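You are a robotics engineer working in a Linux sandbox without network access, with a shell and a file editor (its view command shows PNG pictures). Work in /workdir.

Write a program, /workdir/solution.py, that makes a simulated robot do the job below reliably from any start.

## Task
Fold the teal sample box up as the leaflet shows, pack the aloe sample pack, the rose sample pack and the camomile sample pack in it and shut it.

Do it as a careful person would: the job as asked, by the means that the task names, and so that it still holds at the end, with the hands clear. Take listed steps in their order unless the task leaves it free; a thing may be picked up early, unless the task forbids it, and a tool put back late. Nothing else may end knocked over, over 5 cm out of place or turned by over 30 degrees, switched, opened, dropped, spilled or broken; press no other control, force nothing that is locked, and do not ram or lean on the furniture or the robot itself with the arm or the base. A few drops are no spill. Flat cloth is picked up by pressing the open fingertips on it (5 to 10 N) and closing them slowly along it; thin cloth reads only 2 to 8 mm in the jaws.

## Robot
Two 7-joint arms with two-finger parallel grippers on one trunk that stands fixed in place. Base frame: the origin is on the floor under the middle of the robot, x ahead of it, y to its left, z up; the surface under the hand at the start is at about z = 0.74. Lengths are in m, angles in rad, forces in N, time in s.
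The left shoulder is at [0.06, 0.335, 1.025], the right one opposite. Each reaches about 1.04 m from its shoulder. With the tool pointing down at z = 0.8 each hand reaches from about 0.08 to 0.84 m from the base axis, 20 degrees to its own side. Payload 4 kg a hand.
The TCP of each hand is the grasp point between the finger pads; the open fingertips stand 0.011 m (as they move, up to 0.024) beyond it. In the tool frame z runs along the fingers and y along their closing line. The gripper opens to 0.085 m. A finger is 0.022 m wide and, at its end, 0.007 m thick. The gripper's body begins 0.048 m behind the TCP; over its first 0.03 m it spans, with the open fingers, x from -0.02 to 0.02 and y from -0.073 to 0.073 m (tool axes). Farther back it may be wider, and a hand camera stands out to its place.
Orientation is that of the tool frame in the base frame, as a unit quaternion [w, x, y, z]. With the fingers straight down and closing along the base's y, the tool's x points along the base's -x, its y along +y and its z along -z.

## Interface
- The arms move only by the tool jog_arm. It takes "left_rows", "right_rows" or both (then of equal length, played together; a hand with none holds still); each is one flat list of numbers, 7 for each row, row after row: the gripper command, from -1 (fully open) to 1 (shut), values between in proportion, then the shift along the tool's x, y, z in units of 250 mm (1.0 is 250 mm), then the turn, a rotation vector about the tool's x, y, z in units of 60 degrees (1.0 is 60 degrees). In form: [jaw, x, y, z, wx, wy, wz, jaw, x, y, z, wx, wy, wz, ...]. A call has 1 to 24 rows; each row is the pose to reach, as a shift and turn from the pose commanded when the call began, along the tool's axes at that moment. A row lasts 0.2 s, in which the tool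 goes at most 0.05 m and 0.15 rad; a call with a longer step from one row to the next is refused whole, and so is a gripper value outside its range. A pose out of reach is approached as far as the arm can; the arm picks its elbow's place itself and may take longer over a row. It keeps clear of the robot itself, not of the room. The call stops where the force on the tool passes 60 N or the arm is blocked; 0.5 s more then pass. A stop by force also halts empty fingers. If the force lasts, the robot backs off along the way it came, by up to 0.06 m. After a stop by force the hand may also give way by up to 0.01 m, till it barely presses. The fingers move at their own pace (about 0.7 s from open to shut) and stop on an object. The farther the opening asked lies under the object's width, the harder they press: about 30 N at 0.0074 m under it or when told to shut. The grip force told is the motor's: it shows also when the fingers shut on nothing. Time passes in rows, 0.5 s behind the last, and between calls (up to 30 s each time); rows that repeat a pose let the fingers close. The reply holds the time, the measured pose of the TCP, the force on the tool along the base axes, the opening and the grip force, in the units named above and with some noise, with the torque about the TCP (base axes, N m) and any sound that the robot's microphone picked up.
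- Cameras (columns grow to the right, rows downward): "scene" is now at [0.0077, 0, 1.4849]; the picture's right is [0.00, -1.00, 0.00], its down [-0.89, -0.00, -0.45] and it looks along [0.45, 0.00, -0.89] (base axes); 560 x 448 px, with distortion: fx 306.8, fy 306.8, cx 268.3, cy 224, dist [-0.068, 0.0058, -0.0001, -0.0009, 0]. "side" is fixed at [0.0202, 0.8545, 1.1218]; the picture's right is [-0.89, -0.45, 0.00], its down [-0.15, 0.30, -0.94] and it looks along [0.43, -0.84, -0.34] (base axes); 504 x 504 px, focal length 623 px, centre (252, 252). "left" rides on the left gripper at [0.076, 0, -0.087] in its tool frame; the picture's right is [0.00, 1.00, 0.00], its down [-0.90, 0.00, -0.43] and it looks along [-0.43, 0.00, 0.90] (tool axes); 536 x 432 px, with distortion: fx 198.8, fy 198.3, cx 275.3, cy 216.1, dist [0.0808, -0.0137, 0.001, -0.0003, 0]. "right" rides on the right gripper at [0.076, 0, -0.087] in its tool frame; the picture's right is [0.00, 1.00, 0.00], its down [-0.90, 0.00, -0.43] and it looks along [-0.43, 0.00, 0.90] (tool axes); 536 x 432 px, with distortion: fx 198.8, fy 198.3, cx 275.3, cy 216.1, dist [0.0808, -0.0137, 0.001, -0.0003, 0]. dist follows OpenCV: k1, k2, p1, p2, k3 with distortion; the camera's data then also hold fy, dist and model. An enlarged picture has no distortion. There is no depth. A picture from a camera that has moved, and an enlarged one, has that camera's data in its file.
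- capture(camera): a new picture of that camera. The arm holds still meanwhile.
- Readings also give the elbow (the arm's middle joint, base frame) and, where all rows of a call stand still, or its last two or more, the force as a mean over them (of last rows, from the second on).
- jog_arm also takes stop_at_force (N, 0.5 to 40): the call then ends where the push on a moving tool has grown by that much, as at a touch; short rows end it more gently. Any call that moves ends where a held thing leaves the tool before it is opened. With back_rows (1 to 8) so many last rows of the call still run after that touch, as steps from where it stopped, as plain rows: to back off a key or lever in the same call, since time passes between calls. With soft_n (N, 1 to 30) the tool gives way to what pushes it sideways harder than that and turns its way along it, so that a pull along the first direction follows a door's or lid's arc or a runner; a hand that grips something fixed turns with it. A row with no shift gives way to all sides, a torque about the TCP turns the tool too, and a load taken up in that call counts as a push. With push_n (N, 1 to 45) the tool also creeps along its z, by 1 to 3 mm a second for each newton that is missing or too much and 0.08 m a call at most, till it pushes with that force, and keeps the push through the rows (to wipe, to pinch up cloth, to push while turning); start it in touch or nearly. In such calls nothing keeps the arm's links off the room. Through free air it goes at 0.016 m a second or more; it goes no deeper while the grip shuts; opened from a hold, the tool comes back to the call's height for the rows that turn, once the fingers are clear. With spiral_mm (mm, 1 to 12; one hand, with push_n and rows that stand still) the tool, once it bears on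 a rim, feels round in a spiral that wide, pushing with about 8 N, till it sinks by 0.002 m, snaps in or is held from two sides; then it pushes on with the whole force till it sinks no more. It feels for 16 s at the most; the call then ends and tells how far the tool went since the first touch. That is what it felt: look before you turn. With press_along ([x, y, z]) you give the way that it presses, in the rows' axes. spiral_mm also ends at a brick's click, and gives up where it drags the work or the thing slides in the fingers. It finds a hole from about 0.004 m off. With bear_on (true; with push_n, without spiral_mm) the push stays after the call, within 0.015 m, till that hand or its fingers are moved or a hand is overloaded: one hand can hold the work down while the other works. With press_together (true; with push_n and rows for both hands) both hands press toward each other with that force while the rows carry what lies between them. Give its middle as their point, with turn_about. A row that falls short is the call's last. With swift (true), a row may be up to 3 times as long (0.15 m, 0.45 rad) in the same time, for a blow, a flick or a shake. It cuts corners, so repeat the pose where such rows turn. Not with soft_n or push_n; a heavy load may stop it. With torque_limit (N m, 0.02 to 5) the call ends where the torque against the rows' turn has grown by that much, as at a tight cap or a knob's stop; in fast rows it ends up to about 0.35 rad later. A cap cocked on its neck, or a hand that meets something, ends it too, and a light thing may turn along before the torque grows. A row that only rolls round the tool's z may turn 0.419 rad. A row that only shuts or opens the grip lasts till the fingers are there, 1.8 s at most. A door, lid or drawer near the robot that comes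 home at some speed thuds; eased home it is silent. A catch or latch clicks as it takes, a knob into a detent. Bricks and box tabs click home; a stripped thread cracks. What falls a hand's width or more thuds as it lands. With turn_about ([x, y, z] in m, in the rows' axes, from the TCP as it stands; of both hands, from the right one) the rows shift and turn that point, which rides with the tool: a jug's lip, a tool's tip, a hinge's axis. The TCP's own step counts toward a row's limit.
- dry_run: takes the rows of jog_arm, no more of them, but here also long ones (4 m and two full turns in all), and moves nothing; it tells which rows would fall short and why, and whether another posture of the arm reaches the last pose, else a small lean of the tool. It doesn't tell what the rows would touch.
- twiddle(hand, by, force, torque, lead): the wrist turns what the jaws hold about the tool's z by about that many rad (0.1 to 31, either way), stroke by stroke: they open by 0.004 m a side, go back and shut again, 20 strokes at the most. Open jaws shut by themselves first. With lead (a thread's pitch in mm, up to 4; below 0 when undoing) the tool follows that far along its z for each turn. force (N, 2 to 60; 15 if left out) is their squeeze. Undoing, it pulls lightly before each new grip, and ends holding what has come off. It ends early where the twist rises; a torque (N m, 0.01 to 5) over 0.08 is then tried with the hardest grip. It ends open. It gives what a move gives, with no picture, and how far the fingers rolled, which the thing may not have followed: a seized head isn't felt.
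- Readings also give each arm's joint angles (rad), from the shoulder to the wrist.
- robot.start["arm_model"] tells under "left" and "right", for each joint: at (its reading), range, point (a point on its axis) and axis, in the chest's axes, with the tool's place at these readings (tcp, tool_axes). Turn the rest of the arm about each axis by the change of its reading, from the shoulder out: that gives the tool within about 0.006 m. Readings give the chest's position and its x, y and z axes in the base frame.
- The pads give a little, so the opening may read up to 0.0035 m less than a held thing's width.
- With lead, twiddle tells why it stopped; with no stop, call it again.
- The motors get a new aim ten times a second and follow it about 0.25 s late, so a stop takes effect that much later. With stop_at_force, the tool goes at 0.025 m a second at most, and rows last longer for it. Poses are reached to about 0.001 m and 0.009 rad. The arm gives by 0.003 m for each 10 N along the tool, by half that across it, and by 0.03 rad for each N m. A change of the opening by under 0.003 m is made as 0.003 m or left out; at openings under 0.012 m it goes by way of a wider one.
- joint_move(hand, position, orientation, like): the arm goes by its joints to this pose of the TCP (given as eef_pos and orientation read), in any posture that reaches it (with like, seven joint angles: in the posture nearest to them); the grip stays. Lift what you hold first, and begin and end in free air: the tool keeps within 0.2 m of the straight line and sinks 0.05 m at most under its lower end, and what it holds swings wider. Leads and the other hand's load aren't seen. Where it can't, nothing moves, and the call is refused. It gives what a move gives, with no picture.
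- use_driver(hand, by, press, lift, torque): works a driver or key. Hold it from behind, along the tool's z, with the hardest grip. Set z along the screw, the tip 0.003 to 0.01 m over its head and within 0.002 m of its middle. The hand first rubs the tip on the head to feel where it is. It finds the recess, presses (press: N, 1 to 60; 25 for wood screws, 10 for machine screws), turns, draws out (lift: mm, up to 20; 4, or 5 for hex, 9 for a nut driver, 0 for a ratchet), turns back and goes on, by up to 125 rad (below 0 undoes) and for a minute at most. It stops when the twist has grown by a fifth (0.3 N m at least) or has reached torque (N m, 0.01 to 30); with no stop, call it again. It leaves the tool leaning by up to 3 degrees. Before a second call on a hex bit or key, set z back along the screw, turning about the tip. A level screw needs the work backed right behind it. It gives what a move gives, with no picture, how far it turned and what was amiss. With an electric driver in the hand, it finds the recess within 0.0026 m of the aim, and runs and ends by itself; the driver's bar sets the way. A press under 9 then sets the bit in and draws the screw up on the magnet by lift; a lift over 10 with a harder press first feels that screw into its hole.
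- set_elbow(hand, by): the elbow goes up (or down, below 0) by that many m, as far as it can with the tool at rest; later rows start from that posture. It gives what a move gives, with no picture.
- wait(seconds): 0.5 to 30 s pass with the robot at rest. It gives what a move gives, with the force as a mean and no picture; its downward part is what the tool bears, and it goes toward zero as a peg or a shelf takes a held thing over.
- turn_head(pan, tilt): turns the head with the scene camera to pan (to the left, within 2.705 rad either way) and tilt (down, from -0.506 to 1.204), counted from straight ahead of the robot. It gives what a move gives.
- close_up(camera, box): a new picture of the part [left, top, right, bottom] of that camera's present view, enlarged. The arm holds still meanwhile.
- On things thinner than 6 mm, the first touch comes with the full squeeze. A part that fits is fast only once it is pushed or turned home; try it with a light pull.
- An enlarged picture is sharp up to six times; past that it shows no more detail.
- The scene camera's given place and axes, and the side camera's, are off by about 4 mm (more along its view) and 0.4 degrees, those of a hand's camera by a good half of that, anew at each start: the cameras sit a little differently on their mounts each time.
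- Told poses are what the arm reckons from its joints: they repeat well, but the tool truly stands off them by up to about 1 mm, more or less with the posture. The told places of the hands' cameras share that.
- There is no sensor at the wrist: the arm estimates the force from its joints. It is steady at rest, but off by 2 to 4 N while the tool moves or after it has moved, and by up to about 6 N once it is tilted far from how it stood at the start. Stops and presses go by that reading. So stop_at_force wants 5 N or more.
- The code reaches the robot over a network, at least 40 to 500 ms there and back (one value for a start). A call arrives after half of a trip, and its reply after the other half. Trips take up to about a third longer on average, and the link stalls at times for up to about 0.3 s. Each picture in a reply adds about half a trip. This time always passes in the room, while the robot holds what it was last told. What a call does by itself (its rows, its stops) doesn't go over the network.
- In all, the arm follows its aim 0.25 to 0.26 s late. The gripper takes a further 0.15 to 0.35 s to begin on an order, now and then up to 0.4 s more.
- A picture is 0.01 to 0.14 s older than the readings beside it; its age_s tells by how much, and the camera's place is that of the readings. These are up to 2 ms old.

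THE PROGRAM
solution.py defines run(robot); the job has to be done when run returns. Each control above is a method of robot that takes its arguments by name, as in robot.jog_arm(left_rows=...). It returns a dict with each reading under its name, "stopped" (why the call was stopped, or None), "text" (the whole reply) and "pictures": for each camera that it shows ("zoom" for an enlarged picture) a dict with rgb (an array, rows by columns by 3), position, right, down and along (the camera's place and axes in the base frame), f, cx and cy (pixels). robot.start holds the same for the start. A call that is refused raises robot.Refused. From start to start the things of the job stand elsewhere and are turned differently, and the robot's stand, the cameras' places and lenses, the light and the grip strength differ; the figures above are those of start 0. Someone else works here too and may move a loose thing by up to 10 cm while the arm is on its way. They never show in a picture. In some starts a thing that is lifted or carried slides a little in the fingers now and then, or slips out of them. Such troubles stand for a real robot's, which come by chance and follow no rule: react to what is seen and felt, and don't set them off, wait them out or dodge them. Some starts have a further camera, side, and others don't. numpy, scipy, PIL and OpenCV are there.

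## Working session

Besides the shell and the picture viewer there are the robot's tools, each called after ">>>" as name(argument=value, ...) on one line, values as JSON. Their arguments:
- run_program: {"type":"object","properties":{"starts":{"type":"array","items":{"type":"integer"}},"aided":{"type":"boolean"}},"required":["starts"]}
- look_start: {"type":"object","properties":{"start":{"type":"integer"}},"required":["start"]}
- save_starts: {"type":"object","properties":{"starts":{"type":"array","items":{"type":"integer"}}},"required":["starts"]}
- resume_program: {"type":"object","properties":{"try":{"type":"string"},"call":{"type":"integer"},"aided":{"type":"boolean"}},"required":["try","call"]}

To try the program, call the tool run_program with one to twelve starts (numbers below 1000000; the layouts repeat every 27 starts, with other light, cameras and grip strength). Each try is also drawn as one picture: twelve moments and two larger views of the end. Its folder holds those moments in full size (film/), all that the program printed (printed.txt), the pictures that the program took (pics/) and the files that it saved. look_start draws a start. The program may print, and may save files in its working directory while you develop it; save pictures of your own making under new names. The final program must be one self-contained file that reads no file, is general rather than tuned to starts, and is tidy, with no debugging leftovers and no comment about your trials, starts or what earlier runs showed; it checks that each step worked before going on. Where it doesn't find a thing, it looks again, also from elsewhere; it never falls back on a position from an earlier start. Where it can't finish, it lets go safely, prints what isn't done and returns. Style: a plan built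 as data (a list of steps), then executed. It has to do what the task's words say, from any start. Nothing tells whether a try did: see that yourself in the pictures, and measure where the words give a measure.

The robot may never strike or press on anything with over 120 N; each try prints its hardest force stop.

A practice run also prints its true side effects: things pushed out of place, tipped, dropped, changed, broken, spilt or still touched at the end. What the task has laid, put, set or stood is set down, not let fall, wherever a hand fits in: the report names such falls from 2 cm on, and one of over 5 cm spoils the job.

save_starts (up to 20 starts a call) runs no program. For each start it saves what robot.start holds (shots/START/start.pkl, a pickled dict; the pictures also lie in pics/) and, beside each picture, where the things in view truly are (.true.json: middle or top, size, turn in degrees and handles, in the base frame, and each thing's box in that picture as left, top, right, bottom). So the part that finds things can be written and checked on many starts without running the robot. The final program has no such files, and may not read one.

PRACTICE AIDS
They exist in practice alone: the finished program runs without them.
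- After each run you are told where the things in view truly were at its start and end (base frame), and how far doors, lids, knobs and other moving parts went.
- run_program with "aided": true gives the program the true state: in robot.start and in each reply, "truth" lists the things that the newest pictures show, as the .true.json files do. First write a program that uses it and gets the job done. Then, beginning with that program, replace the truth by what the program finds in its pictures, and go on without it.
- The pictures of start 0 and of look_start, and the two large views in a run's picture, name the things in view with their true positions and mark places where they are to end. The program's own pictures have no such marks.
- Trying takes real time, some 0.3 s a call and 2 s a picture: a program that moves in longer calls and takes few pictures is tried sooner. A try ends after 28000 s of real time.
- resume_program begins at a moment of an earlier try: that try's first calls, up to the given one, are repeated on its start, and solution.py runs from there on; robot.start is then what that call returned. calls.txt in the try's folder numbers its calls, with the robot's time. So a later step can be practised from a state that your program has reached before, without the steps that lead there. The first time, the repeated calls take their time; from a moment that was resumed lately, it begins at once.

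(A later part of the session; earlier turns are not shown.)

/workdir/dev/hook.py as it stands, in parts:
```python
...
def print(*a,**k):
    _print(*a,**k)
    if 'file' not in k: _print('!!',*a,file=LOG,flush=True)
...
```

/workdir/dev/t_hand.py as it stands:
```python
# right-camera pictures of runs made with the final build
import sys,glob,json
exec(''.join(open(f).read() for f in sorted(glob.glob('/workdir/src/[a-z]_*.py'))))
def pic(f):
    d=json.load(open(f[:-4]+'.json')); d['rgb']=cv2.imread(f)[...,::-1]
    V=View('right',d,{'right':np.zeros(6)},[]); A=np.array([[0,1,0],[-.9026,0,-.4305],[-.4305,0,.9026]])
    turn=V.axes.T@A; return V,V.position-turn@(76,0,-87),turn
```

```bash
cd /workdir && cat src/d_body.py src/e_pose.py src/f_cell.py src/g_hold.py
```

```text
def tool_pose(readings, hand):
    w, x, y, z = readings[hand + "_orientation"]
    return in_room(readings[hand + "_eef_pos"]), Rotation.from_quat([x, y, z, w]).as_matrix()


def robot_body(readings, camera):
    """Balls (centre, radius) that cover the arms, as far as they can get in this camera's way."""
    balls = []
    for hand in HANDS:
        tcp, turn = tool_pose(readings, hand)
        half = readings[hand + "_finger_gap"] * 500
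        parts = [((0, s * y, z), r) for s in (-1, 1)
                 for y, z, r in ((half + 5, 8, 18), (half + 12, -18, 22), (half / 2 + 30, -42, 26), (42, -70, 32))]
        parts.append(((0, 0, -70), 38))
        if camera != hand:
            parts += [((80, y, -100), 30) for y in (-35, 0, 35)] + [((0, 0, z), 48) for z in range(-270, -100, 40)]
            parts += [((-50, 0, -110), 30), ((0, 0, -310), 68)]
            elbow, wrist = in_room(readings[hand + "_elbow"]), tcp - 310 * turn[:, 2]
            balls += [(elbow + (end - elbow) * k / 10, 48) for end in (wrist, SHOULDERS[hand]) for k in range(10)]
        balls += [(tcp + turn @ centre, radius) for centre, radius in parts]
    return balls


# ---------------------------------------------------------------- hand poses

class Pose(namedtuple("Pose", "tcp turn jaw")):
    """A hand's grasp point, its orientation and the opening asked of it."""

    def shifted(self, x=0.0, y=0.0, z=0.0):
        return Pose(self.tcp + (x, y, z), self.turn, self.jaw)

    def turned(self, turn, pivot=(0, 0, 0)):
        return Pose(turn @ (self.tcp - pivot) + pivot, turn @ self.turn, self.jaw)

    def backed(self, distance):
        return self.shifted(*(-distance * self.turn[:, 2]))

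    def opened(self, jaw):
        return Pose(self.tcp, self.turn, jaw)


def facing(azimuth, lean_x=0.0, lean_y=0.0):
    """Fingers down with the camera towards azimuth, then the wrist leant towards X and towards Y."""
    return rx(-lean_y) @ ry(lean_x) @ rz(azimuth) @ np.diag([1.0, -1.0, -1.0])


def tips(turn, point, gap=0.0, spot=(0, 0, 0)):
    """The pose that puts a spot, given from midway between the fingertips in tool axes, on the point."""
    length = 23.8 + np.sqrt(57.5 ** 2 - (gap / 2 - 5.7) ** 2) - np.sqrt(57.5 ** 2 - 5.7 ** 2)
    return Pose(np.array(point, float) - turn @ (np.array(spot, float) + (0, 0, length)), turn, gap)


def finger(turn, point, gap, which):
    """The pose that puts the inner edge of one fingertip (which: its side along the tool's y) on the point."""
    return tips(turn, point, gap, (0, which * gap / 2, 0))


def pinch(turn, point, thickness=3.0):
    return tips(turn, point, thickness).opened(0)


def poke(turn, point, push):
    """The pose in which the shut fingers just touch a face at the point, pushing along its normal."""
    corners = np.array([(x, s * y, z) for x in (-11, 11) for s in (-1, 1) for y, z in ((7, 0), (13.5, -6))])
    push = np.array(push, float)
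    return tips(turn, np.array(point, float) - push * (corners @ turn.T @ push).max())


def ramp(count, *spans):
    """count even steps through each of the spans together."""
    columns = [np.linspace(a, b, count) for a, b in spans]
    return list(zip(*columns)) if len(spans) > 1 else list(columns[0])


class ArmModel:
    """An arm's kinematics, to ask for postures with the elbow up and a little outward."""

    def __init__(self, start, hand):
        model = start["arm_model"][hand]
        self.zero, self.axes = np.array(model["at"]), unit(np.array(model["axis"]))
        self.points, self.tcp = np.array(model["point"]) * 1000, np.array(model["tcp"]) * 1000
        self.tool = np.array(model["tool_axes"]).T
        self.chest = in_room(start["chest position"])
        self.outward = 1 if hand == "left" else -1

    def forward(self, joints):
        turn, shift, points, axes = np.eye(3), self.chest, [], []
        for point, axis, angle in zip(self.points, self.axes, np.degrees(joints - self.zero)):
            points.append(turn @ point + shift)
            axes.append(turn @ axis)
            turn = turn @ spin(axis, angle)
            shift = points[-1] - turn @ point
        return turn @ self.tcp + shift, turn @ self.tool, np.array(points), np.array(axes)

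    def posture(self, pose, swivel=25):
        joints = np.array([0.2, 0.8, -0.6, 1.5, 0.5, 1.0, 0.0])
        for _ in range(80):
            tcp, turn, points, axes = self.forward(joints)
            reach = unit(pose.tcp - pose.turn[:, 2] * np.linalg.norm(tcp - points[5]) - points[1])
            level = unit(np.cross((0, 0, 1), reach))
            normal = level * self.outward * cos(swivel) - np.cross(reach, level) * sin(swivel)
            error = np.r_[pose.tcp - tcp, 300 * Rotation.from_matrix(pose.turn @ turn.T).as_rotvec(),
                          (points[1] - points[3]) @ normal]
            if abs(error).max() < 0.3:
                break
            slopes = np.vstack([np.cross(axes, tcp - points).T, 300 * axes.T,
                                np.r_[np.cross(axes[:3], points[3] - points[:3]) @ normal, np.zeros(4)]])
            change = np.linalg.solve(slopes.T @ slopes + 200 * np.eye(7), slopes.T @ error)
            joints += change / max(1, abs(change).max() / 0.3)
        return (joints + np.pi) % (2 * np.pi) - np.pi


# ---------------------------------------------------------------- the robot and what it knows

class Cell:
    """The robot, the poses last asked of its hands, and the state of the card as last seen."""

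    def __init__(self, robot):
        self.robot, self.readings = robot, dict(robot.start)
        self.models = {hand: ArmModel(robot.start, hand) for hand in HANDS}
        self.aims = {hand: Pose(*tool_pose(self.readings, hand), 85) for hand in HANDS}
        self.mounts = {camera: np.zeros(6) for camera in MOUNT_DOUBT}
        self.overview = self.view("scene", robot.start["pictures"]["scene"])
        self.card = dict.fromkeys([*PANELS, *PLACE], 0.0)
        self.springy = set()
        self.holds = dict.fromkeys(HANDS)
        self.bench_edge = None
        self.packs = {}
        self.clicks = 0

    def to_room(self, pose):
        return pose.turned(rz(self.card["yaw"])).shifted(self.card["x"], self.card["y"])

    def to_box(self, pose):
        return pose.shifted(-self.card["x"], -self.card["y"]).turned(rz(-self.card["yaw"]))

    def room_point(self, point):
        return rz(self.card["yaw"]) @ np.array(point, float) + (self.card["x"], self.card["y"], 0)

    def box_point(self, point):
        return (np.array(point, float) - (self.card["x"], self.card["y"], 0)) @ rz(self.card["yaw"])

    def aim(self, hand):
        return self.to_box(self.aims[hand])

    def gap(self, hand):
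        return self.readings[hand + "_finger_gap"] * 1000

    def note(self, reply, hands):
        """Takes in a move's reply; gives why the move ended early or fell well short, or None."""
        self.readings.update(reply)
        self.clicks += sum(line.count("click") for line in reply["text"].splitlines() if line.startswith("heard"))
        short = max(map(float, re.findall(r"short by ([\d.]+) m", reply["text"])), default=0) * 1000
        for hand in hands:
            if reply["stopped"] or f"{hand} hand out of reach" in reply["text"]:
                self.aims[hand] = Pose(*tool_pose(reply, hand), self.aims[hand].jaw)
        return reply["stopped"] or (f"a pose is {short:.0f} mm out of reach" if short > 6 else None)

    def rows(self, ways, step):
        """Cuts the hands' ways (poses in the box frame, played together) into rows that the arms can follow."""
        rows, here = [], {hand: self.aims[hand] for hand in ways}
        for index in range(max(map(len, ways.values()))):
            there = {hand: self.to_room(way[min(index, len(way) - 1)]) for hand, way in ways.items()}
            legs = {hand: (there[hand].tcp - here[hand].tcp,
                           Rotation.from_matrix(here[hand].turn.T @ there[hand].turn).as_rotvec(degrees=True))
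                    for hand in ways}
            count = 1 + int(max(max(np.linalg.norm(d) / step, np.linalg.norm(w) / 8) for d, w in legs.values()))
            rows += [{hand: Pose(here[hand].tcp + d * k / count, here[hand].turn @ spin(w, k / count), there[hand].jaw)
                      for hand, (d, w) in legs.items()} for k in range(1, count + 1)]
            here = there
        return rows

    def row_numbers(self, hand, pose):
        start = self.aims[hand]
        turn = Rotation.from_matrix(start.turn.T @ pose.turn).as_rotvec(degrees=True)
        return np.r_[np.clip(1 - pose.jaw / 42.5, -1, 1), (pose.tcp - start.tcp) @ start.turn / 250, turn / 60]

    def go(self, step=45, wary=False, **ways):
        """Moves one hand or both through poses in the box frame, by at most step a row; if wary, a touch ends it."""
        rows, resumed, guard = self.rows(ways, step), 0, {"stop_at_force": 10} if wary else {}
        while rows:
            batch = rows[:24]
            reply = self.robot.jog_arm(**guard, **{hand + "_rows": np.concatenate(
                [self.row_numbers(hand, row[hand]) for row in batch]).tolist() for hand in ways})
            self.aims.update(batch[-1])
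            reason = self.note(reply, ways)
            if not reason:
                rows = rows[24:]
            elif "left the tool" in reason and resumed < 6:
                rest = rows[int((re.findall(r"row (\d+)", reason) or [1])[0]) - 1:]
                rows = self.rows({hand: [self.to_box(row[hand]) for row in rest] for hand in ways}, step)
                resumed += 1
            else:
                raise Failed(reason)

    def travel(self, hand, pose):
        """Goes through free air to a pose in the box frame, into a good posture."""
        pose = self.to_room(pose)
        x, y, z, w = Rotation.from_matrix(pose.turn).as_quat().tolist()
        reply = self.robot.joint_move(hand=hand, position=((pose.tcp + BENCH) / 1000).tolist(),
                                      orientation=[w, x, y, z], like=self.models[hand].posture(pose).tolist())
        self.aims[hand] = pose.opened(self.aims[hand].jaw)
        reason = self.note(reply, [hand])
        if reason:
            raise Failed(reason)

    def view(self, camera, picture):
        return View(camera, picture, self.mounts, robot_body(self.readings, camera))

    def capture(self, camera):
        view = self.view(camera, self.robot.capture(camera=camera)["pictures"][camera])
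        if camera == "scene":
            self.overview = view
        return view

    def close_up(self, points, margin):
        """An enlarged picture from the head of these points in the room, with a margin round them."""
        pixels, size = self.overview.project(points), self.overview.size
        extent = np.ptp(pixels, axis=0) + 2 * margin / self.overview.grain(points).mean()
        extent = size * np.clip((extent / size).max(), 1 / 6, 1)
        corner = np.clip((pixels.min(0) + pixels.max(0) - extent) / 2, 0, size - extent)
        reply = self.robot.close_up(camera="scene", box=np.r_[corner, corner + extent].astype(int).tolist())
        return self.view("scene", reply["pictures"]["zoom"])

    def expect(self, folds, locked=False):
        """Notes fold angles that a move should have made; those that nothing locks are refined at each look."""
        self.card.update(folds)
        self.springy = self.springy - set(folds) if locked else self.springy | set(folds)

    def look(self):
        """Finds the box anew, first where it should be, then all round; gives how far off it was."""
        doubts = {**dict.fromkeys(PLACE, 30), **dict.fromkeys(sorted(self.springy), 5)}
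        card, share = fit_card([self.close_up(corners(self.card), 25)], self.card, doubts)
        if share < 0.75:
            view = self.close_up(corners(self.card), 120)
            other, _ = fit_card([view], search_card(view, self.card, 160, range(-30, 31, 2)), doubts)
            other, other_share = fit_card([self.close_up(corners(other), 25)], other, doubts)
            if other_share > share:
                card, share = other, other_share
        if share < 0.45:
            raise Failed("the box is not to be seen as it should be")
        offset = np.linalg.norm(corners(card, ["floor"]) - corners(self.card, ["floor"]), axis=1).max()
        self.card = card
        return offset

    def measure(self, name, low, high):
        """Measures one fold's angle, which lies between low and high, by the panels that are firm with it."""
        space = swept(self.card, name, low, high, {name, *set(carried_by(name)) - self.springy})
        self.expect({name: measure_fold(self.close_up(space, 20), self.card, name, low, high, space)})
        return self.card[name]

    def approach(self, **ways):
        """Goes to poses clear of the box and looks; follows the box if it has been moved meanwhile."""
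        self.go(**ways)
        for _ in range(4):
            if self.look() < 6:
                return
            self.go(**{hand: way[-1:] for hand, way in ways.items()})
        raise Failed("the box does not stay where it is")


# ---------------------------------------------------------------- holding and moving the box

DOWN = (0, 0, -1)
BEST_Y, FARTHEST_Y = 120, 260
GRIPS = {
    "near wall": pinch(facing(90, 0, -10), (-SIDE_X, 0, 12)),
    "far wall": pinch(facing(-90, 0, 30), (SIDE_X, 40, 16)),
    "front wall": pinch(facing(0), (0, -83, 14), 10),
    "near wall's front end": pinch(facing(90, 0, -50), (-SIDE_X, -35, 30)),
}
ASIDE = {"left": tips(facing(0, 0, 25), (20, 190, 110)), "right": tips(facing(90, 0, -25), (-20, -215, 110))}


def room_pose(c, x, y, z, turn):
    return c.to_box(Pose(np.array([x, y, z], float), turn, 85))


def in_reach(c, hand, turn, point, span=(340, 660)):
    """The turn, leant as far as needed to keep the wrist within that span from the shoulder at the point."""
    reach = (c.room_point(point - 334 * turn[:, 2]) - SHOULDERS[hand]) * (1, 1, 0) @ rz(c.card["yaw"])
    length = np.linalg.norm(reach)
    return spin(np.cross((0, 0, 1), unit(reach)), np.degrees((np.clip(length, *span) - length) / 300)) @ turn


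def shut_on_card(c, hand, what):
    c.go(**{hand: [c.aim(hand).opened(0)] * 3})
    if not 1.2 < c.gap(hand) < 13:
        raise Failed(f"the {hand} hand has not got the {what}")


def take_hold(c, hand, what, jaw=40):
    """Pinches a wall from above, unless the hand has it already."""
    if c.holds[hand] == what and c.gap(hand) > 1.2:
        return
    release(c, hand)
    grip = GRIPS[what].opened(jaw)
    c.approach(**{hand: [grip.shifted(z=70)]})
    c.go(step=20, **{hand: [grip.shifted(z=55), grip]})
    c.holds[hand] = what
    shut_on_card(c, hand, what)


def hold_down(c, hand, turn, x, y, depth):
    """Pins the floor to the bench with shut fingers; depth is how far the arm is made to give."""
    release(c, hand)
    touch = poke(turn, (x, y, 2 * HALF), DOWN)
    c.approach(**{hand: [touch.shifted(z=80)]})
    c.go(**{hand: [touch.shifted(z=z) for z in (45, 15, 6, 0, -depth / 2, -depth)]})
    c.holds[hand] = "floor"
    if c.look() > 15:
        raise Failed("the box has been moved")


def release(c, hand):
    if c.holds[hand]:
        pose = c.aim(hand) if c.holds[hand] == "floor" else c.aim(hand).opened(36)
        c.go(**{hand: [pose, pose, pose.shifted(z=30), pose.shifted(z=95)]})
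        c.holds[hand] = None


def stand_aside(c, *hands):
    """Takes free hands, which are above the walls, out of the head's view of the box's floor."""
    c.go(**{hand: [ASIDE[hand]] for hand in hands})


def carry(c, hand, x, y):
    """Slides the box, held by a wall, to a place in the room."""
    shift = rz(-c.card["yaw"]) @ (x - c.card["x"], y - c.card["y"], 0)
    if np.linalg.norm(shift) > 10:
        grip = c.aim(hand)
        c.go(step=12, **{hand: [grip.shifted(z=2), grip.shifted(*shift).shifted(z=2), grip.shifted(*shift)]})
        c.card.update(x=x, y=y)
        c.look()


def working_y(c, x, lanes):
    """The y at which the box suits both arms and leaves the lanes (half width, length) before it free of packs."""
    needs = [pack.outline[:, 1].max() + length for pack in c.packs.values() for half, length in lanes
             if pack.outline[:, 0].min() < x + half and pack.outline[:, 0].max() > x - half]
    return min(max([BEST_Y] + needs), FARTHEST_Y)


# ---------------------------------------------------------------- finding things

def find_packs(c):
    middle = c.room_point((0, -280, 0))
    view = c.close_up(middle + np.array([(x, y, 0) for x in (-230, 230) for y in (-200, 200)]), 10)
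    for name in PACK_HUES:
        pack = find_pack(view, name, middle, 330)
        if pack:
            c.packs[name] = pack


def survey(c, attempt):
    """Finds the blank. Two opposite views from the left hand fix its place, and that trues up the head's camera."""
    c.note(c.robot.turn_head(pan=(0.15, 0.4, -0.15, 0.15)[attempt], tilt=1.05), [])
    c.card = search_card(c.capture("scene"), dict(c.card, x=480, y=100, yaw=0), 320, range(-60, 61, 2))
    x, y = c.card["x"], c.card["y"]
    c.travel("right", room_pose(c, 420, -300, 290, facing(90)))
    c.travel("left", room_pose(c, x, y + 210, 290, facing(-105)))
    views = []
    for way in ([room_pose(c, x + 20, y + 210, 190, facing(-105))],
                [room_pose(c, x, y + 100, 190, facing(-15)), room_pose(c, x - 30, y - 30, 190, facing(75))]):
        c.go(left=way)
        views.append(c.capture("left"))
    c.go(left=[room_pose(c, x, y + 330, 190, facing(0, 0, 15))],
         right=[room_pose(c, x - 30, y - 210, 190, facing(90, 0, -20))])
    views += [c.capture("right"), c.close_up(corners(c.card), 30)]
    c.mounts.update({camera: np.zeros(6) for camera in c.mounts})
    card, share = fit_card(views, c.card, dict.fromkeys(PLACE, 50), (18, 10, 5, 2), calibrate=True)
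    if share < 0.65:
        raise Failed("the pictures do not agree on a flat blank")
    c.card, c.bench_edge = card, find_bench_edge(views[:3], card)
    find_packs(c)


def surveyed(c):
    return c.bench_edge is not None
```

```bash
cd /workdir && cat src/h_fold.py src/i_lid.py
```

```text
# ---------------------------------------------------------------- the side walls

BLANK_X, OVERHANG = 150.5, 12.0
DRAG_TURNS = {"left": facing(0, 0, 15), "right": facing(90, 0, -20)}
DRAG_SPOTS = {"left": np.array([20, 215, 2 * HALF]), "right": np.array([20, -35, 2 * HALF])}


def overhang(c):
    x, angle = c.bench_edge
    return -(c.room_point((-BLANK_X, 0, 0)) - (x, 0, 0)) @ (cos(angle), sin(angle), 0)


def dragging(c, hand, height):
    return poke(in_reach(c, hand, DRAG_TURNS[hand], DRAG_SPOTS[hand]), DRAG_SPOTS[hand], DOWN).shifted(z=height)


def stroke(way, depth):
    """Comes down on the first pose, follows the way pressing by that depth, and lifts off at its end."""
    return ([way[0].shifted(z=z) for z in (12, 4, 0, -depth)] + [pose.shifted(z=-depth) for pose in way]
            + [way[-1].shifted(z=z) for z in (-depth, -depth / 2, 0, 12)])


def drag(c, x, y, yaw, slack):
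    """Strokes the blank along under both hands' fingertips. The hand that goes farther presses harder."""
    for _ in range(6):
        first, goal = np.array([c.card[key] for key in PLACE]), np.array([x, y, yaw])
        if (abs(goal - first) < slack * np.array([1, 4, 1.5])).all():
            return
        ways = {hand: [] for hand in HANDS}
        for place in np.linspace(first, goal + np.clip((goal - first) / 3, -2, 2), 5):
            c.card.update(zip(PLACE, place))
            for hand in HANDS:
                ways[hand].append(c.to_room(dragging(c, hand, 0)))
        leader = max(HANDS, key=lambda hand: np.linalg.norm(ways[hand][-1].tcp - ways[hand][0].tcp))
        c.card.update(zip(PLACE, first + 0.75 * (goal - first)))
        c.go(step=15, **{hand: stroke(list(map(c.to_box, ways[hand])), 9 if hand == leader else 3.5) for hand in HANDS})
        c.look()


def slide_to_edge(c, attempt):
    """Squares the blank to the bench with its near side just over the edge, where a finger gets under it."""
    c.approach(**{hand: [dragging(c, hand, 70), dragging(c, hand, 30)] for hand in HANDS})
    edge, yaw = c.bench_edge
    y = working_y(c, edge + BLANK_X - OVERHANG, ((110, 240), (160, 165)))
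    x, aside = edge + (BLANK_X - OVERHANG - y * sin(yaw)) / cos(yaw), max(y, c.card["y"])
    drag(c, c.card["x"], aside, c.card["yaw"], 6)
    drag(c, x, aside, yaw, 20)
    drag(c, x, y, yaw, 1.6)
    c.go(**{hand: [c.aim(hand).shifted(z=70)] for hand in HANDS})


def at_edge(c):
    c.look()
    return abs(overhang(c) - OVERHANG) < 3 and abs(c.card["yaw"] - c.bench_edge[1]) < 4


def side_face(turn, s, angle):
    point = (s * (SIDE_X + 40 * cos(angle) + HALF * sin(angle)), 0, HALF + 40 * sin(angle) - HALF * cos(angle))
    return poke(turn, point, (-s * sin(angle), 0, cos(angle)))


def crease_side(c, hand, turn, lean, side, first, last):
    """Presses a side far past upright and holds it there, so that it springs back to upright."""
    s, angles = SIDES[side], ramp(10, (first, 140)) + ramp(4, (144, last)) + [last] * 32 + ramp(6, (150, 70))
    way = [side_face(ry(s * np.interp(angle, (70, 130), (0, lean))) @ turn, s, angle) for angle in angles]
    c.go(**{hand: way + [way[-1].shifted(z=60)]})
    c.expect({f"{side} side": 82, f"{side} front ear": -25, f"{side} back ear": -25})


def raise_near_side(c, attempt):
    def hook(x, z, lean=15, gap=85):
        return finger(facing(90, -lean), (x, 0, z), gap, -1)

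    flat = c.card["near side"] < 35
    if flat and abs(overhang(c) - OVERHANG) > 3:
        release(c, "left")
        slide_to_edge(c, attempt)
    stand_aside(c, "right")
    hold_down(c, "left", facing(0, 10, 10), 60, 0, 12)
    if flat:
        if abs(overhang(c) - OVERHANG) > 4:
            raise Failed("the blank no longer lies at the bench's edge")
        c.go(right=[hook(-154, 90), hook(-154, 15), hook(-153.5, 5), hook(-151.5, -5), hook(-149, -15)])
        c.go(step=5, right=[hook(9 - SIDE_X - 49 * cos(a), 49 * sin(a) - 15) for a in ramp(11, (0, 50))]
             + [hook(-112, 28, 10, 50), hook(-96, 33, 10, 35), hook(-88, 33, 10, 35)])
        c.go(right=[hook(-135, 33, 10, 35), hook(-135, 70, 10, 35)])
        c.expect({"near side": 55})
    turn = facing(90)
    c.approach(right=[tips(turn, (-165, 0, 70))])
    c.go(right=[tips(turn, (-165, 0, 20))])
    crease_side(c, "right", turn, 12, "near", 50, 159 + 2 * attempt)
    stand_aside(c, "right")


def raise_far_side(c, attempt):
    """The right hand tilts the blank up and sets the far side's edge down on the left hand's slanted fingers."""
    def wedge(x, z):
        return tips(facing(0, 15), (x, 0, z), 0, (-11, 0, 0))

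    def brace(gap, z, lean=0):
        return finger(facing(90, -lean), (-103.5, 0, z), gap, -1)

    creased = c.card["far side"] > 65
    release(c, "left")
    c.go(left=[wedge(156, 80)])
    take_hold(c, "right", "near wall")
    c.look()
    c.go(left=[wedge(156, 30), wedge(156, 8)])
    if c.card["far side"] < 25:
        tilts = [c.aim("right").turned(rx(-a), (0, 300, 0)) for a in range(9)]
        c.go(right=tilts[::2])
        c.go(step=5, left=[wedge(142, 8)])
        c.go(right=tilts[::-1], left=[wedge(x, 8) for x in ramp(9, (142, 140))])
    c.holds["right"] = None
    c.go(right=[brace(*values) for values in ramp(14, (8, 60), (13, 6), (0, 8)) + [(60, 6, 8)]])
    c.go(step=5, left=[wedge(136, 8)])
    c.go(right=[brace(60, *values) for values in ramp(4, (6, 3), (8, 0)) + ramp(4, (-1, -12), (0, 0))],
         left=[wedge(x, 8) for x in ramp(8, (136, 128))])
    c.go(step=3, left=[wedge(SIDE_X + 49 * cos(a) - 15, 49 * sin(a) - 16) for a in ramp(6, (30, 55))])
    c.expect({"far side": 62})
    c.look()
    if creased or c.measure("far side", 0, 100) > 45:
        crease_side(c, "left", facing(0), 0, "far", 80, 160 + 2 * attempt)
    else:
        c.go(left=[wedge(150, 30), wedge(150, 90)])
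    c.go(right=[brace(60, 14), brace(60, 14).shifted(-15), brace(60, 100).shifted(-15)])
    stand_aside(c, *HANDS)


def side_stands(c, side):
    name = f"{side} side"
    c.look()
    if c.card[name] < 45 or c.measure(name, 0 if side == "near" else 45, 115) < 45:
        return False
    flare = c.measure(f"{side} {'front' if side == 'near' else 'back'} ear", -45, 0)
    c.expect({f"{side} front ear": flare, f"{side} back ear": flare})
    c.look()
    return c.measure(name, 45, 115) > (77 if side == "near" else 74)


# ---------------------------------------------------------------- the ears

def fold_ear(c, attempt, side, end):
    s, name = SIDES[side], f"{side} {end} ear"
    if end == "front":
        hand, toward, turn, last, dwell = "right", -1, facing(90, 0, -12), 155 + 8 * attempt, 5
        if c.holds["left"] != "floor":
            hold_down(c, "left", facing(0, 5, 25), 10, 60, 8)
    else:
        hand, toward, last, dwell = "left", 1, 168 + 7 * attempt, 15 + 10 * attempt
        turn = in_reach(c, hand, facing(0, 0, 20), np.array([s * 150, 100, 22]), (262, 700))
        take_hold(c, "right", "front wall")

    def behind(angle):
        point = (s * (SIDE_X - 41 * sin(angle)), toward * (EAR_Y + 41 * cos(angle)), 22)
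        push = np.array([-s * cos(angle), -toward * sin(angle), 0])
        return tips(turn, point - push * (HALF + 11 * abs(push @ turn[:, :2]).sum()))

    first = -65
    angles = ramp(20, (first, last)) + [last] * dwell + ramp(8, (last, 50))
    c.go(**{hand: [behind(first).shifted(z=65)] + [behind(a) for a in angles] + [behind(50).shifted(z=65)]})
    c.expect({name: 80 if end == "front" else 95})
    stand_aside(c, hand)


def ear_stays(c, side, end):
    c.look()
    return c.measure(f"{side} {end} ear", -40, 130) > (68 if end == "front" else 89)


# ---------------------------------------------------------------- the front wall

def on_inner_wall(front, top, inner, distance):
    """A point on the inner wall's outer face, this far from its hinge, at these three fold angles."""
    angles, lengths = np.cumsum([front, top, inner]), np.array([48.9, 6.8, distance])
    return (0, FRONT_Y - lengths @ cos(angles) - HALF * sin(angles[2]),
            HALF + lengths @ sin(angles) - HALF * cos(angles[2]))


def raise_front_wall(c):
    """The left hand tilts the box, the right gets under the front strip, raises it and rolls its end over."""
    def under(point, depth=0):
        return tips(facing(90, 0, -40), point, 0, (11, 0, -depth))

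    def roll(front, top, inner, azimuth=0, lean=0, distance=28):
        angle = front + top + inner
        return poke(facing(azimuth, 0, -lean), on_inner_wall(front, top, inner, distance), (0, sin(angle), cos(angle)))

    tilts = [c.aim("left").turned(rx(-a), (0, 339, 0)) for a in ramp(6, (5, -0.3))]
    c.go(left=tilts[::-1], right=[under((0, -207, 110))])
    c.go(right=[under((0, y, 36)) for y in ramp(6, (-207, -180))])
    c.go(left=tilts, right=[under(on_inner_wall(a, 5, 4, 47), 15) for a in ramp(8, (26, 45))])
    c.go(right=[roll(a, 6, 5, azimuth, lean, 32) for a, azimuth, lean in ramp(12, (50, 92), (90, 0), (40, 30))])
    c.go(right=[roll(92, top, inner, 0, lean) for top, inner, lean in ramp(10, (10, 55), (6, 15), (30, 0))]
         + [roll(91, top, 15) for top in (60, 70, 80, 90)]
         + [roll(90, 90, inner) for inner in (22, 28, 40, 52, 64, 64, 64, 64)])
    c.go(step=15, right=[c.aim("right").shifted(0, y, z) for y, z in ((-8, 30), (-45, 62), (-90, 80))])
    c.expect({"front wall": 50, "wall top": 52, "inner wall": 11, "near front ear": 87, "far front ear": 87})


def stand_front_wall(c, attempt):
    take_hold(c, "left", "far wall", 45)
    x = max(c.card["x"], 430)
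    carry(c, "left", x, max(c.card["y"], working_y(c, x, ((110, 240), (160, 120)))))
    raise_front_wall(c)


def front_wall_raised(c):
    raised = c.measure("front wall", 0, 100) > 22
    c.look()
    return raised


def tuck_inner_wall(c, attempt):
    """One finger stands the front wall up while the other turns the inner wall down inside it."""
    def astride(y, z, lean, gap):
        return finger(facing(0, 0, -lean), (0, y, z), gap, 1)

    def turning(slope):
        part = (21 - slope) / 111
        lean, width = 39 * (1 - part), 8.3 + 27 * cos(slope) - HALF * sin(slope)
        height = 50.4 + 27 * sin(slope) + HALF * cos(slope) - width * sin(lean) / cos(lean)
        return astride(-83 - 2 * part, height, lean, width / cos(lean))

    take_hold(c, "left", "far wall", 45)
    c.clicks = 0
    c.go(right=[astride(-165, 110, 58, 42), astride(-150, 45, 58, 42)])
    c.go(step=8, right=[astride(-118, 28, 58, 42), astride(-95, 35, 58, 42), astride(-83, 36, 52, 42)])
    c.go(right=[turning(slope) for slope in ramp(22, (21, -75))])
    c.go(step=6, right=[astride(-88, 22, 0, 29)] * 2 + [astride(-88, 8, 0, 29)])
    squeeze = astride(-86, 7, 0, 10).opened(0)
    c.go(right=[astride(-87, 8, 0, gap) for gap in (26, 23, 20, 17)] + [squeeze] * 6)
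    c.holds["right"] = "front wall"
    for _ in range(6):
        if c.gap("right") < 10.2:
            break
        c.go(right=[squeeze.shifted(0, -3, 3)] * 4 + [squeeze.turned(rx(a), (0, -87, 7)) for a in (3, 5, 5, 5)]
             + [squeeze.shifted(0, -4)] * 4 + [squeeze] * 2)
    if c.gap("right") > 11:
        release(c, "right")


def inner_wall_tucked(c):
    return c.holds["right"] == "front wall" and 6 < c.gap("right") < 11


def seat_tabs(c, attempt):
    """Presses on the wall's top, harder each time, till both tabs have clicked into the floor."""
    release(c, "right")
    for x, depth in ((0, 12), (0, 18), (-50, 15), (30, 22), (-50, 22)):
        above = tips(facing(0), (x, -82, 64))
        c.go(right=[above.shifted(z=20), above, above])
        c.go(step=4, right=[above.shifted(z=-12 - depth)] * 2 + [above])
        if c.clicks >= 2:
            break
    c.expect(dict.fromkeys(["front wall", "wall top", "inner wall", "near side", "far side",
                            "near front ear", "far front ear"], 90), locked=True)
    release(c, "left")
    c.go(left=[tips(facing(0, 0, 20), (0, 150, 120))])


def tabs_seated(c):
    stands = c.clicks >= 2 or c.measure("front wall", 30, 100) > 84
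    if stands:
        c.expect({"front wall": 90}, locked=True)
    return stands


def make_room(c, attempt):
    """Draws the box towards the packs, so that the left arm has room beyond the lid."""
    find_packs(c)
    take_hold(c, "right", "front wall")
    carry(c, "right", c.card["x"], min(c.card["y"], working_y(c, c.card["x"], ((140, 135),))))


def front_wall_held(c):
    return c.holds["right"] == "front wall" and 6 < c.gap("right") < 11


# ---------------------------------------------------------------- the back wall, the wings and the flap

LEVEL = facing(0, 0, 90)
LID_SLOPE = 36


def with_lid(pose, back, tilt=0.0):
    """A pose given on the flat blank, carried along as the back wall folds and the box tilts on its front edge."""
    return pose.turned(rx(back), (0, BACK_Y, HALF)).turned(rx(tilt), (0, -88, 0))


def swing_lid_up(c, hold):
    """Tilts the box till the flap is in the air, takes it, and folds the back wall up while the box comes down."""
    take_hold(c, "right", "front wall")
    wall, back = c.aim("right"), c.card["back wall"] - 3
    tilt = max(0, 25 - back)
    c.go(left=[tips(facing(0, 0, 45), (0, 360, 270), 85)])
    c.go(right=[with_lid(wall, 0, a) for a in ramp(8, (0, tilt))],
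         left=[with_lid(hold.opened(85).backed(55), back, tilt)])
    c.go(step=15, left=[with_lid(hold.opened(85), back, tilt)])
    try:
        shut_on_card(c, "left", "flap")
    except Failed:
        c.go(left=[c.aim("left").opened(85)] * 2 + [c.aim("left").opened(85).backed(60)])
        c.go(right=[with_lid(wall, 0, a) for a in ramp(8, (tilt, 0))])
        raise
    c.go(right=[with_lid(wall, 0, a) for a in ramp(12, (tilt, 0))],
         left=[with_lid(hold, b, a) for b, a in ramp(12, (back, 55), (tilt, 0))])
    c.go(left=[with_lid(hold, b) for b in ramp(9, (55, 98)) + [98] * 12])


def raise_back_wall(c, attempt):
    hold = pinch(LEVEL, (0, 312, HALF))
    swing_lid_up(c, hold)
    c.go(left=[with_lid(hold, b) for b in ramp(10, (98, 46))])
    free = with_lid(hold, 46).opened(70)
    c.go(left=[free] * 3 + [free.backed(65)])
    c.expect({"back wall": LID_SLOPE})


def back_wall_raised(c):
    raised = c.measure("back wall", 0, 70) > 15
    c.look()
    return raised


def twist_wing(c, attempt, side):
    """Takes a wing from its front edge and turns it up about its crease."""
    s, back = SIDES[side], c.card["back wall"]
    take_hold(c, "right", "front wall")
    wall, tilt = c.aim("right"), max(0, LID_SLOPE - 6 - back)
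    hold, first = pinch(facing(90 - 90 * s, 0, 90), (s * 126, 264, HALF)), c.card[f"{side} wing"]

    def twisted(pose, angle):
        return with_lid(pose.turned(ry(-s * angle), (s * WING_X, 0, HALF)), back, tilt)

    c.go(left=[with_lid(tips(facing(-90, 0, 80), (s * 60, 375, 30), 70), back, tilt),
               twisted(hold.opened(70).backed(85), first)])
    if tilt:
        c.go(right=[with_lid(wall, 0, a) for a in ramp(8, (0, tilt))])
    c.go(step=15, left=[twisted(hold.opened(70), first)] + [twisted(hold, first)] * 3)
    c.go(left=[twisted(hold, a) for a in ramp(15, (first, 110)) + [110] * 8 + ramp(8, (110, 62))])
    c.go(left=[twisted(hold.opened(25), 62)] * 2 + [twisted(hold.opened(25).backed(96), 62)])
    if tilt:
        c.go(right=[with_lid(wall, 0, a) for a in ramp(8, (tilt, 0))])
    c.expect({f"{side} wing": 60})


def wing_raised(c, side):
    return c.measure(f"{side} wing", 0, 120) > 40


def crease_wing(c, attempt, side):
    """One finger holds the lid on the bench while the other lays the wing right over, so that it stays upright."""
    s, back = SIDES[side], c.card["back wall"] + 4

    def astride(x, z, lean=None):
        turn = facing(-90, -s * (lean or heading(x - 40, z - 4)))
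        return finger(turn, (s * x, 235, z), min(85, np.hypot(x - 40, z - 4)), -s)

    def laying(angle, lean=None):
        return astride(WING_X + 31 * cos(angle) + HALF * sin(angle), HALF + 31 * sin(angle) - HALF * cos(angle), lean)

    def riding(b):
        return astride(124, 22).shifted(0, 158 * (cos(b) - 1), 158 * sin(b))

    take_hold(c, "right", "front wall")
    last = 173 + 3 * attempt
    c.go(left=[riding(back).shifted(z=80)] + [riding(b) for b in ramp(10, (back, 0))])
    c.go(left=[laying(a) for a in ramp(8, (60, 120))]
         + [laying(a, 28) for a in ramp(6, (128, last)) + [last] * (18 + 12 * attempt) + ramp(3, (160, 120))]
         + [laying(a) for a in ramp(4, (105, 60))] + [riding(0), riding(0).shifted(z=90)])
    c.expect({f"{side} wing": 92, "back wall": 1})


def wing_stands(c, side):
    c.measure("back wall", 0, 30)
    c.look()
    return c.measure(f"{side} wing", 40, 125) > 83


def fold_flap(c, attempt):
    hold = pinch(LEVEL, (0, 316, HALF))

    def bent(angle):
        return hold.turned(rx(angle), (0, FLAP_Y, HALF))

    swing_lid_up(c, bent(c.card["flap"]))
    c.go(left=[with_lid(bent(a), b) for a, b in ramp(14, (c.card["flap"], 97), (98, 30)) + [(97, 30)] * 6
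               + ramp(6, (90, 48), (32, LID_SLOPE))])
    free = c.aim("left").opened(40)
    c.go(left=[free, free, free.backed(60), tips(facing(0, 0, 50), (0, 360, 220))])
    c.expect({"back wall": LID_SLOPE, "flap": 50})


def flap_folded(c):
    return back_wall_raised(c) and c.measure("flap", 0, 100) > 30
```

```bash
cd /workdir && ls runs/046_start529/pics | grep right | tr '\n' ' '; cat > /tmp/t1.py <<'E'
import sys; sys.path.insert(0,'/workdir/dev')
from t_hand import *
for d in sorted(glob.glob('/workdir/runs/046_*')):
    print(d)
    for f in sorted(glob.glob(d+'/pics/*right.png'))[2:]:
        V,tcp,turn=pic(f)
        print('  ',f.split('/')[-1],tcp.round(0),turn[:,2].round(2),turn[:,0].round(2))
E
python3 /tmp/t1.py | head -70
```

```text
000_right.json 000_right.png 013_right.json 013_right.png 234_right.json 234_right.png 236_right.json 236_right.png 240_right.json 240_right.png 243_right.json 243_right.png 254_right.json 254_right.png 256_right.json 256_right.png 260_right.json 260_right.png 263_right.json 263_right.png 274_right.json 274_right.png 276_right.json 276_right.png 281_right.json 281_right.png 284_right.json 284_right.png /workdir/runs/046_start501
   237_right.png [ 594. -143.  100.] [-0.01 -0.   -1.  ] [ 0.17  0.98 -0.  ]
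   239_right.png [ 594. -142.   80.] [-0.  0. -1.] [ 0.2   0.98 -0.  ]
   243_right.png [ 594. -142.   56.] [-0.  0. -1.] [ 0.2   0.98 -0.  ]
   247_right.png [457. 117.  47.] [-0. -0. -1.] [-0.03  1.   -0.  ]
   257_right.png [ 416. -170.  101.] [ 0. -0. -1.] [ 0.01  1.   -0.  ]
   259_right.png [ 417. -168.   81.] [ 0. -0. -1.] [-0.01  1.   -0.  ]
   263_right.png [ 418. -169.   56.] [ 0. -0. -1.] [-0.01  1.   -0.  ]
   267_right.png [404. 115.  47.] [-0. -0. -1.] [ 1.    0.04 -0.  ]
   278_right.png [401. 114. 104.] [ 0. -0. -1.] [1.   0.02 0.  ]
   280_right.png [404. 114.  83.] [ 0. -0. -1.] [1.   0.02 0.  ]
   285_right.png [404. 115.  58.] [-0. -0. -1.] [ 1.  0. -0.]
   294_right.png [402. 115. 103.] [ 0.  0. -1.] [1.   0.04 0.  ]
   296_right.png [404. 115.  83.] [ 0.  0. -1.] [1. 0. 0.]
   301_right.png [404. 116.  58.] [ 0.  0. -1.] [1.   0.02 0.  ]
   310_right.png [403. 117. 103.] [ 0. -0. -1.] [1.   0.06 0.  ]
   312_right.png [405. 117.  84.] [ 0. -0. -1.] [1.   0.05 0.  ]
   317_right.png [405. 117.  58.] [ 0. -0. -1.] [1.   0.05 0.  ]
/workdir/runs/046_start529
   234_right.png [ 581. -161.   99.] [-0.  0. -1.] [-0.02  1.    0.  ]
   236_right.png [ 581. -160.   79.] [-0.  0. -1.] [0. 1. 0.]
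   240_right.png [ 582. -159.   54.] [-0.  0. -1.] [0. 1. 0.]
   243_right.png [454. 125.  45.] [-0. -0. -1.] [ 0.01  1.   -0.  ]
   254_right.png [ 329. -244.   99.] [-0.  0. -1.] [0.02 1.   0.  ]
   256_right.png [ 331. -243.   79.] [-0.  0. -1.] [0. 1. 0.]
   260_right.png [ 331. -242.   55.] [-0.  0. -1.] [0. 1. 0.]
   263_right.png [401. 126.  45.] [-0.  0. -1.] [ 1.   -0.01 -0.  ]
   274_right.png [ 435. -190.   99.] [-0.01 -0.   -1.  ] [-0.36  0.93 -0.  ]
   276_right.png [ 436. -189.   79.] [-0. -0. -1.] [-0.37  0.93 -0.  ]
   281_right.png [ 436. -190.   54.] [-0. -0. -1.] [-0.37  0.93 -0.  ]
   284_right.png [402. 163.  46.] [-0. -0. -1.] [ 1. -0. -0.]
/workdir/runs/046_start557
   214_right.png [ 523. -226.   99.] [ 0. -0. -1.] [ 0.24  0.97 -0.  ]
   216_right.png [ 523. -225.   78.] [ 0. -0. -1.] [ 0.27  0.96 -0.  ]
   221_right.png [ 524. -225.   55.] [ 0. -0. -1.] [ 0.28  0.96 -0.  ]
   224_right.png [456. 123.  46.] [-0. -0. -1.] [-0.03  1.   -0.  ]
   235_right.png [ 271. -220.  100.] [-0.07 -0.04 -1.  ] [-0.2   0.98 -0.02]
   237_right.png [ 273. -220.   80.] [-0.08 -0.04 -1.  ] [-0.2   0.98 -0.02]
   241_right.png [ 272. -219.   55.] [-0.07 -0.04 -1.  ] [-0.21  0.98 -0.02]
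   244_right.png [403. 119.  45.] [-0.03  0.08 -1.  ] [ 1.    0.04 -0.02]
   255_right.png [ 382. -219.  100.] [ 0.  0. -1.] [-0.46  0.89  0.  ]
   257_right.png [ 382. -218.   80.] [ 0.  0. -1.] [-0.47  0.88  0.  ]
   261_right.png [ 382. -218.   55.] [ 0.  0. -1.] [-0.46  0.89  0.  ]
   264_right.png [401. 159.  46.] [-0.  0. -1.] [ 1.    0.04 -0.  ]
/workdir/runs/046_start585
   233_right.png [ 564. -159.  100.] [ 0. -0. -1.] [-0.19  0.98 -0.  ]
   235_right.png [ 564. -157.   80.] [ 0.  0. -1.] [-0.16  0.99 -0.  ]
   239_right.png [ 564. -156.   56.] [ 0.  0. -1.] [-0.17  0.99 -0.  ]
   242_right.png [452. 118.  46.] [ 0.  0. -1.] [-0.03  1.    0.  ]
   253_right.png [ 361. -170.   99.] [ 0.  0. -1.] [-0.07  1.    0.  ]
   255_right.png [ 361. -167.   79.] [ 0.  0. -1.] [-0.08  1.    0.  ]
   259_right.png [ 363. -167.   55.] [ 0.  0. -1.] [-0.08  1.    0.  ]
   269_right.png [ 361. -170.  100.] [ 0.  0. -1.] [-0.11  0.99  0.  ]
   271_right.png [ 363. -169.   80.] [ 0.  0. -1.] [-0.1  1.  -0. ]
   275_right.png [ 364. -168.   55.] [ 0. -0. -1.] [-0.1   0.99 -0.  ]
   285_right.png [ 363. -169.  100.] [ 0.  0. -1.] [-0.18  0.98  0.  ]
   287_right.png [ 365. -167.   80.] [ 0.  0. -1.] [-0.17  0.99  0.  ]
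   291_right.png [ 364. -167.   55.] [ 0.  0. -1.] [-0.18  0.98  0.  ]
   300_right.png [ 362. -170.  100.] [ 0.  0. -1.] [-0.19  0.98  0.  ]
   303_right.png [ 364. -168.   80.] [ 0.  0. -1.] [-0.18  0.98  0.  ]
   307_right.png [ 364. -169.   55.] [ 0.  0. -1.] [-0.2   0.98  0.  ]
/workdir/runs/046_start613
   231_right.png [639. -33. 101.] [ 0.01 -0.   -1.  ] [-0.22  0.98 -0.  ]
   233_right.png [638. -32.  81.] [ 0. -0. -1.] [-0.21  0.98 -0.  ]
   238_right.png [638. -33.  56.] [ 0. -0. -1.] [-0.22  0.98 -0.  ]
   241_right.png [461. 121.  46.] [ 0. -0. -1.] [ 0.03  1.   -0.  ]
   251_right.png [376. -73. 100.] [-0. -0. -1.] [-0.1  1.  -0. ]
   253_right.png [377. -73.  80.] [-0. -0. -1.] [-0.11  0.99 -0.  ]
   258_right.png [378. -73.  55.] [ 0.  0. -1.] [-0.11  0.99  0.  ]
   261_right.png [408. 122.  46.] [ 0.  0. -1.] [ 1.   -0.04  0.  ]
```

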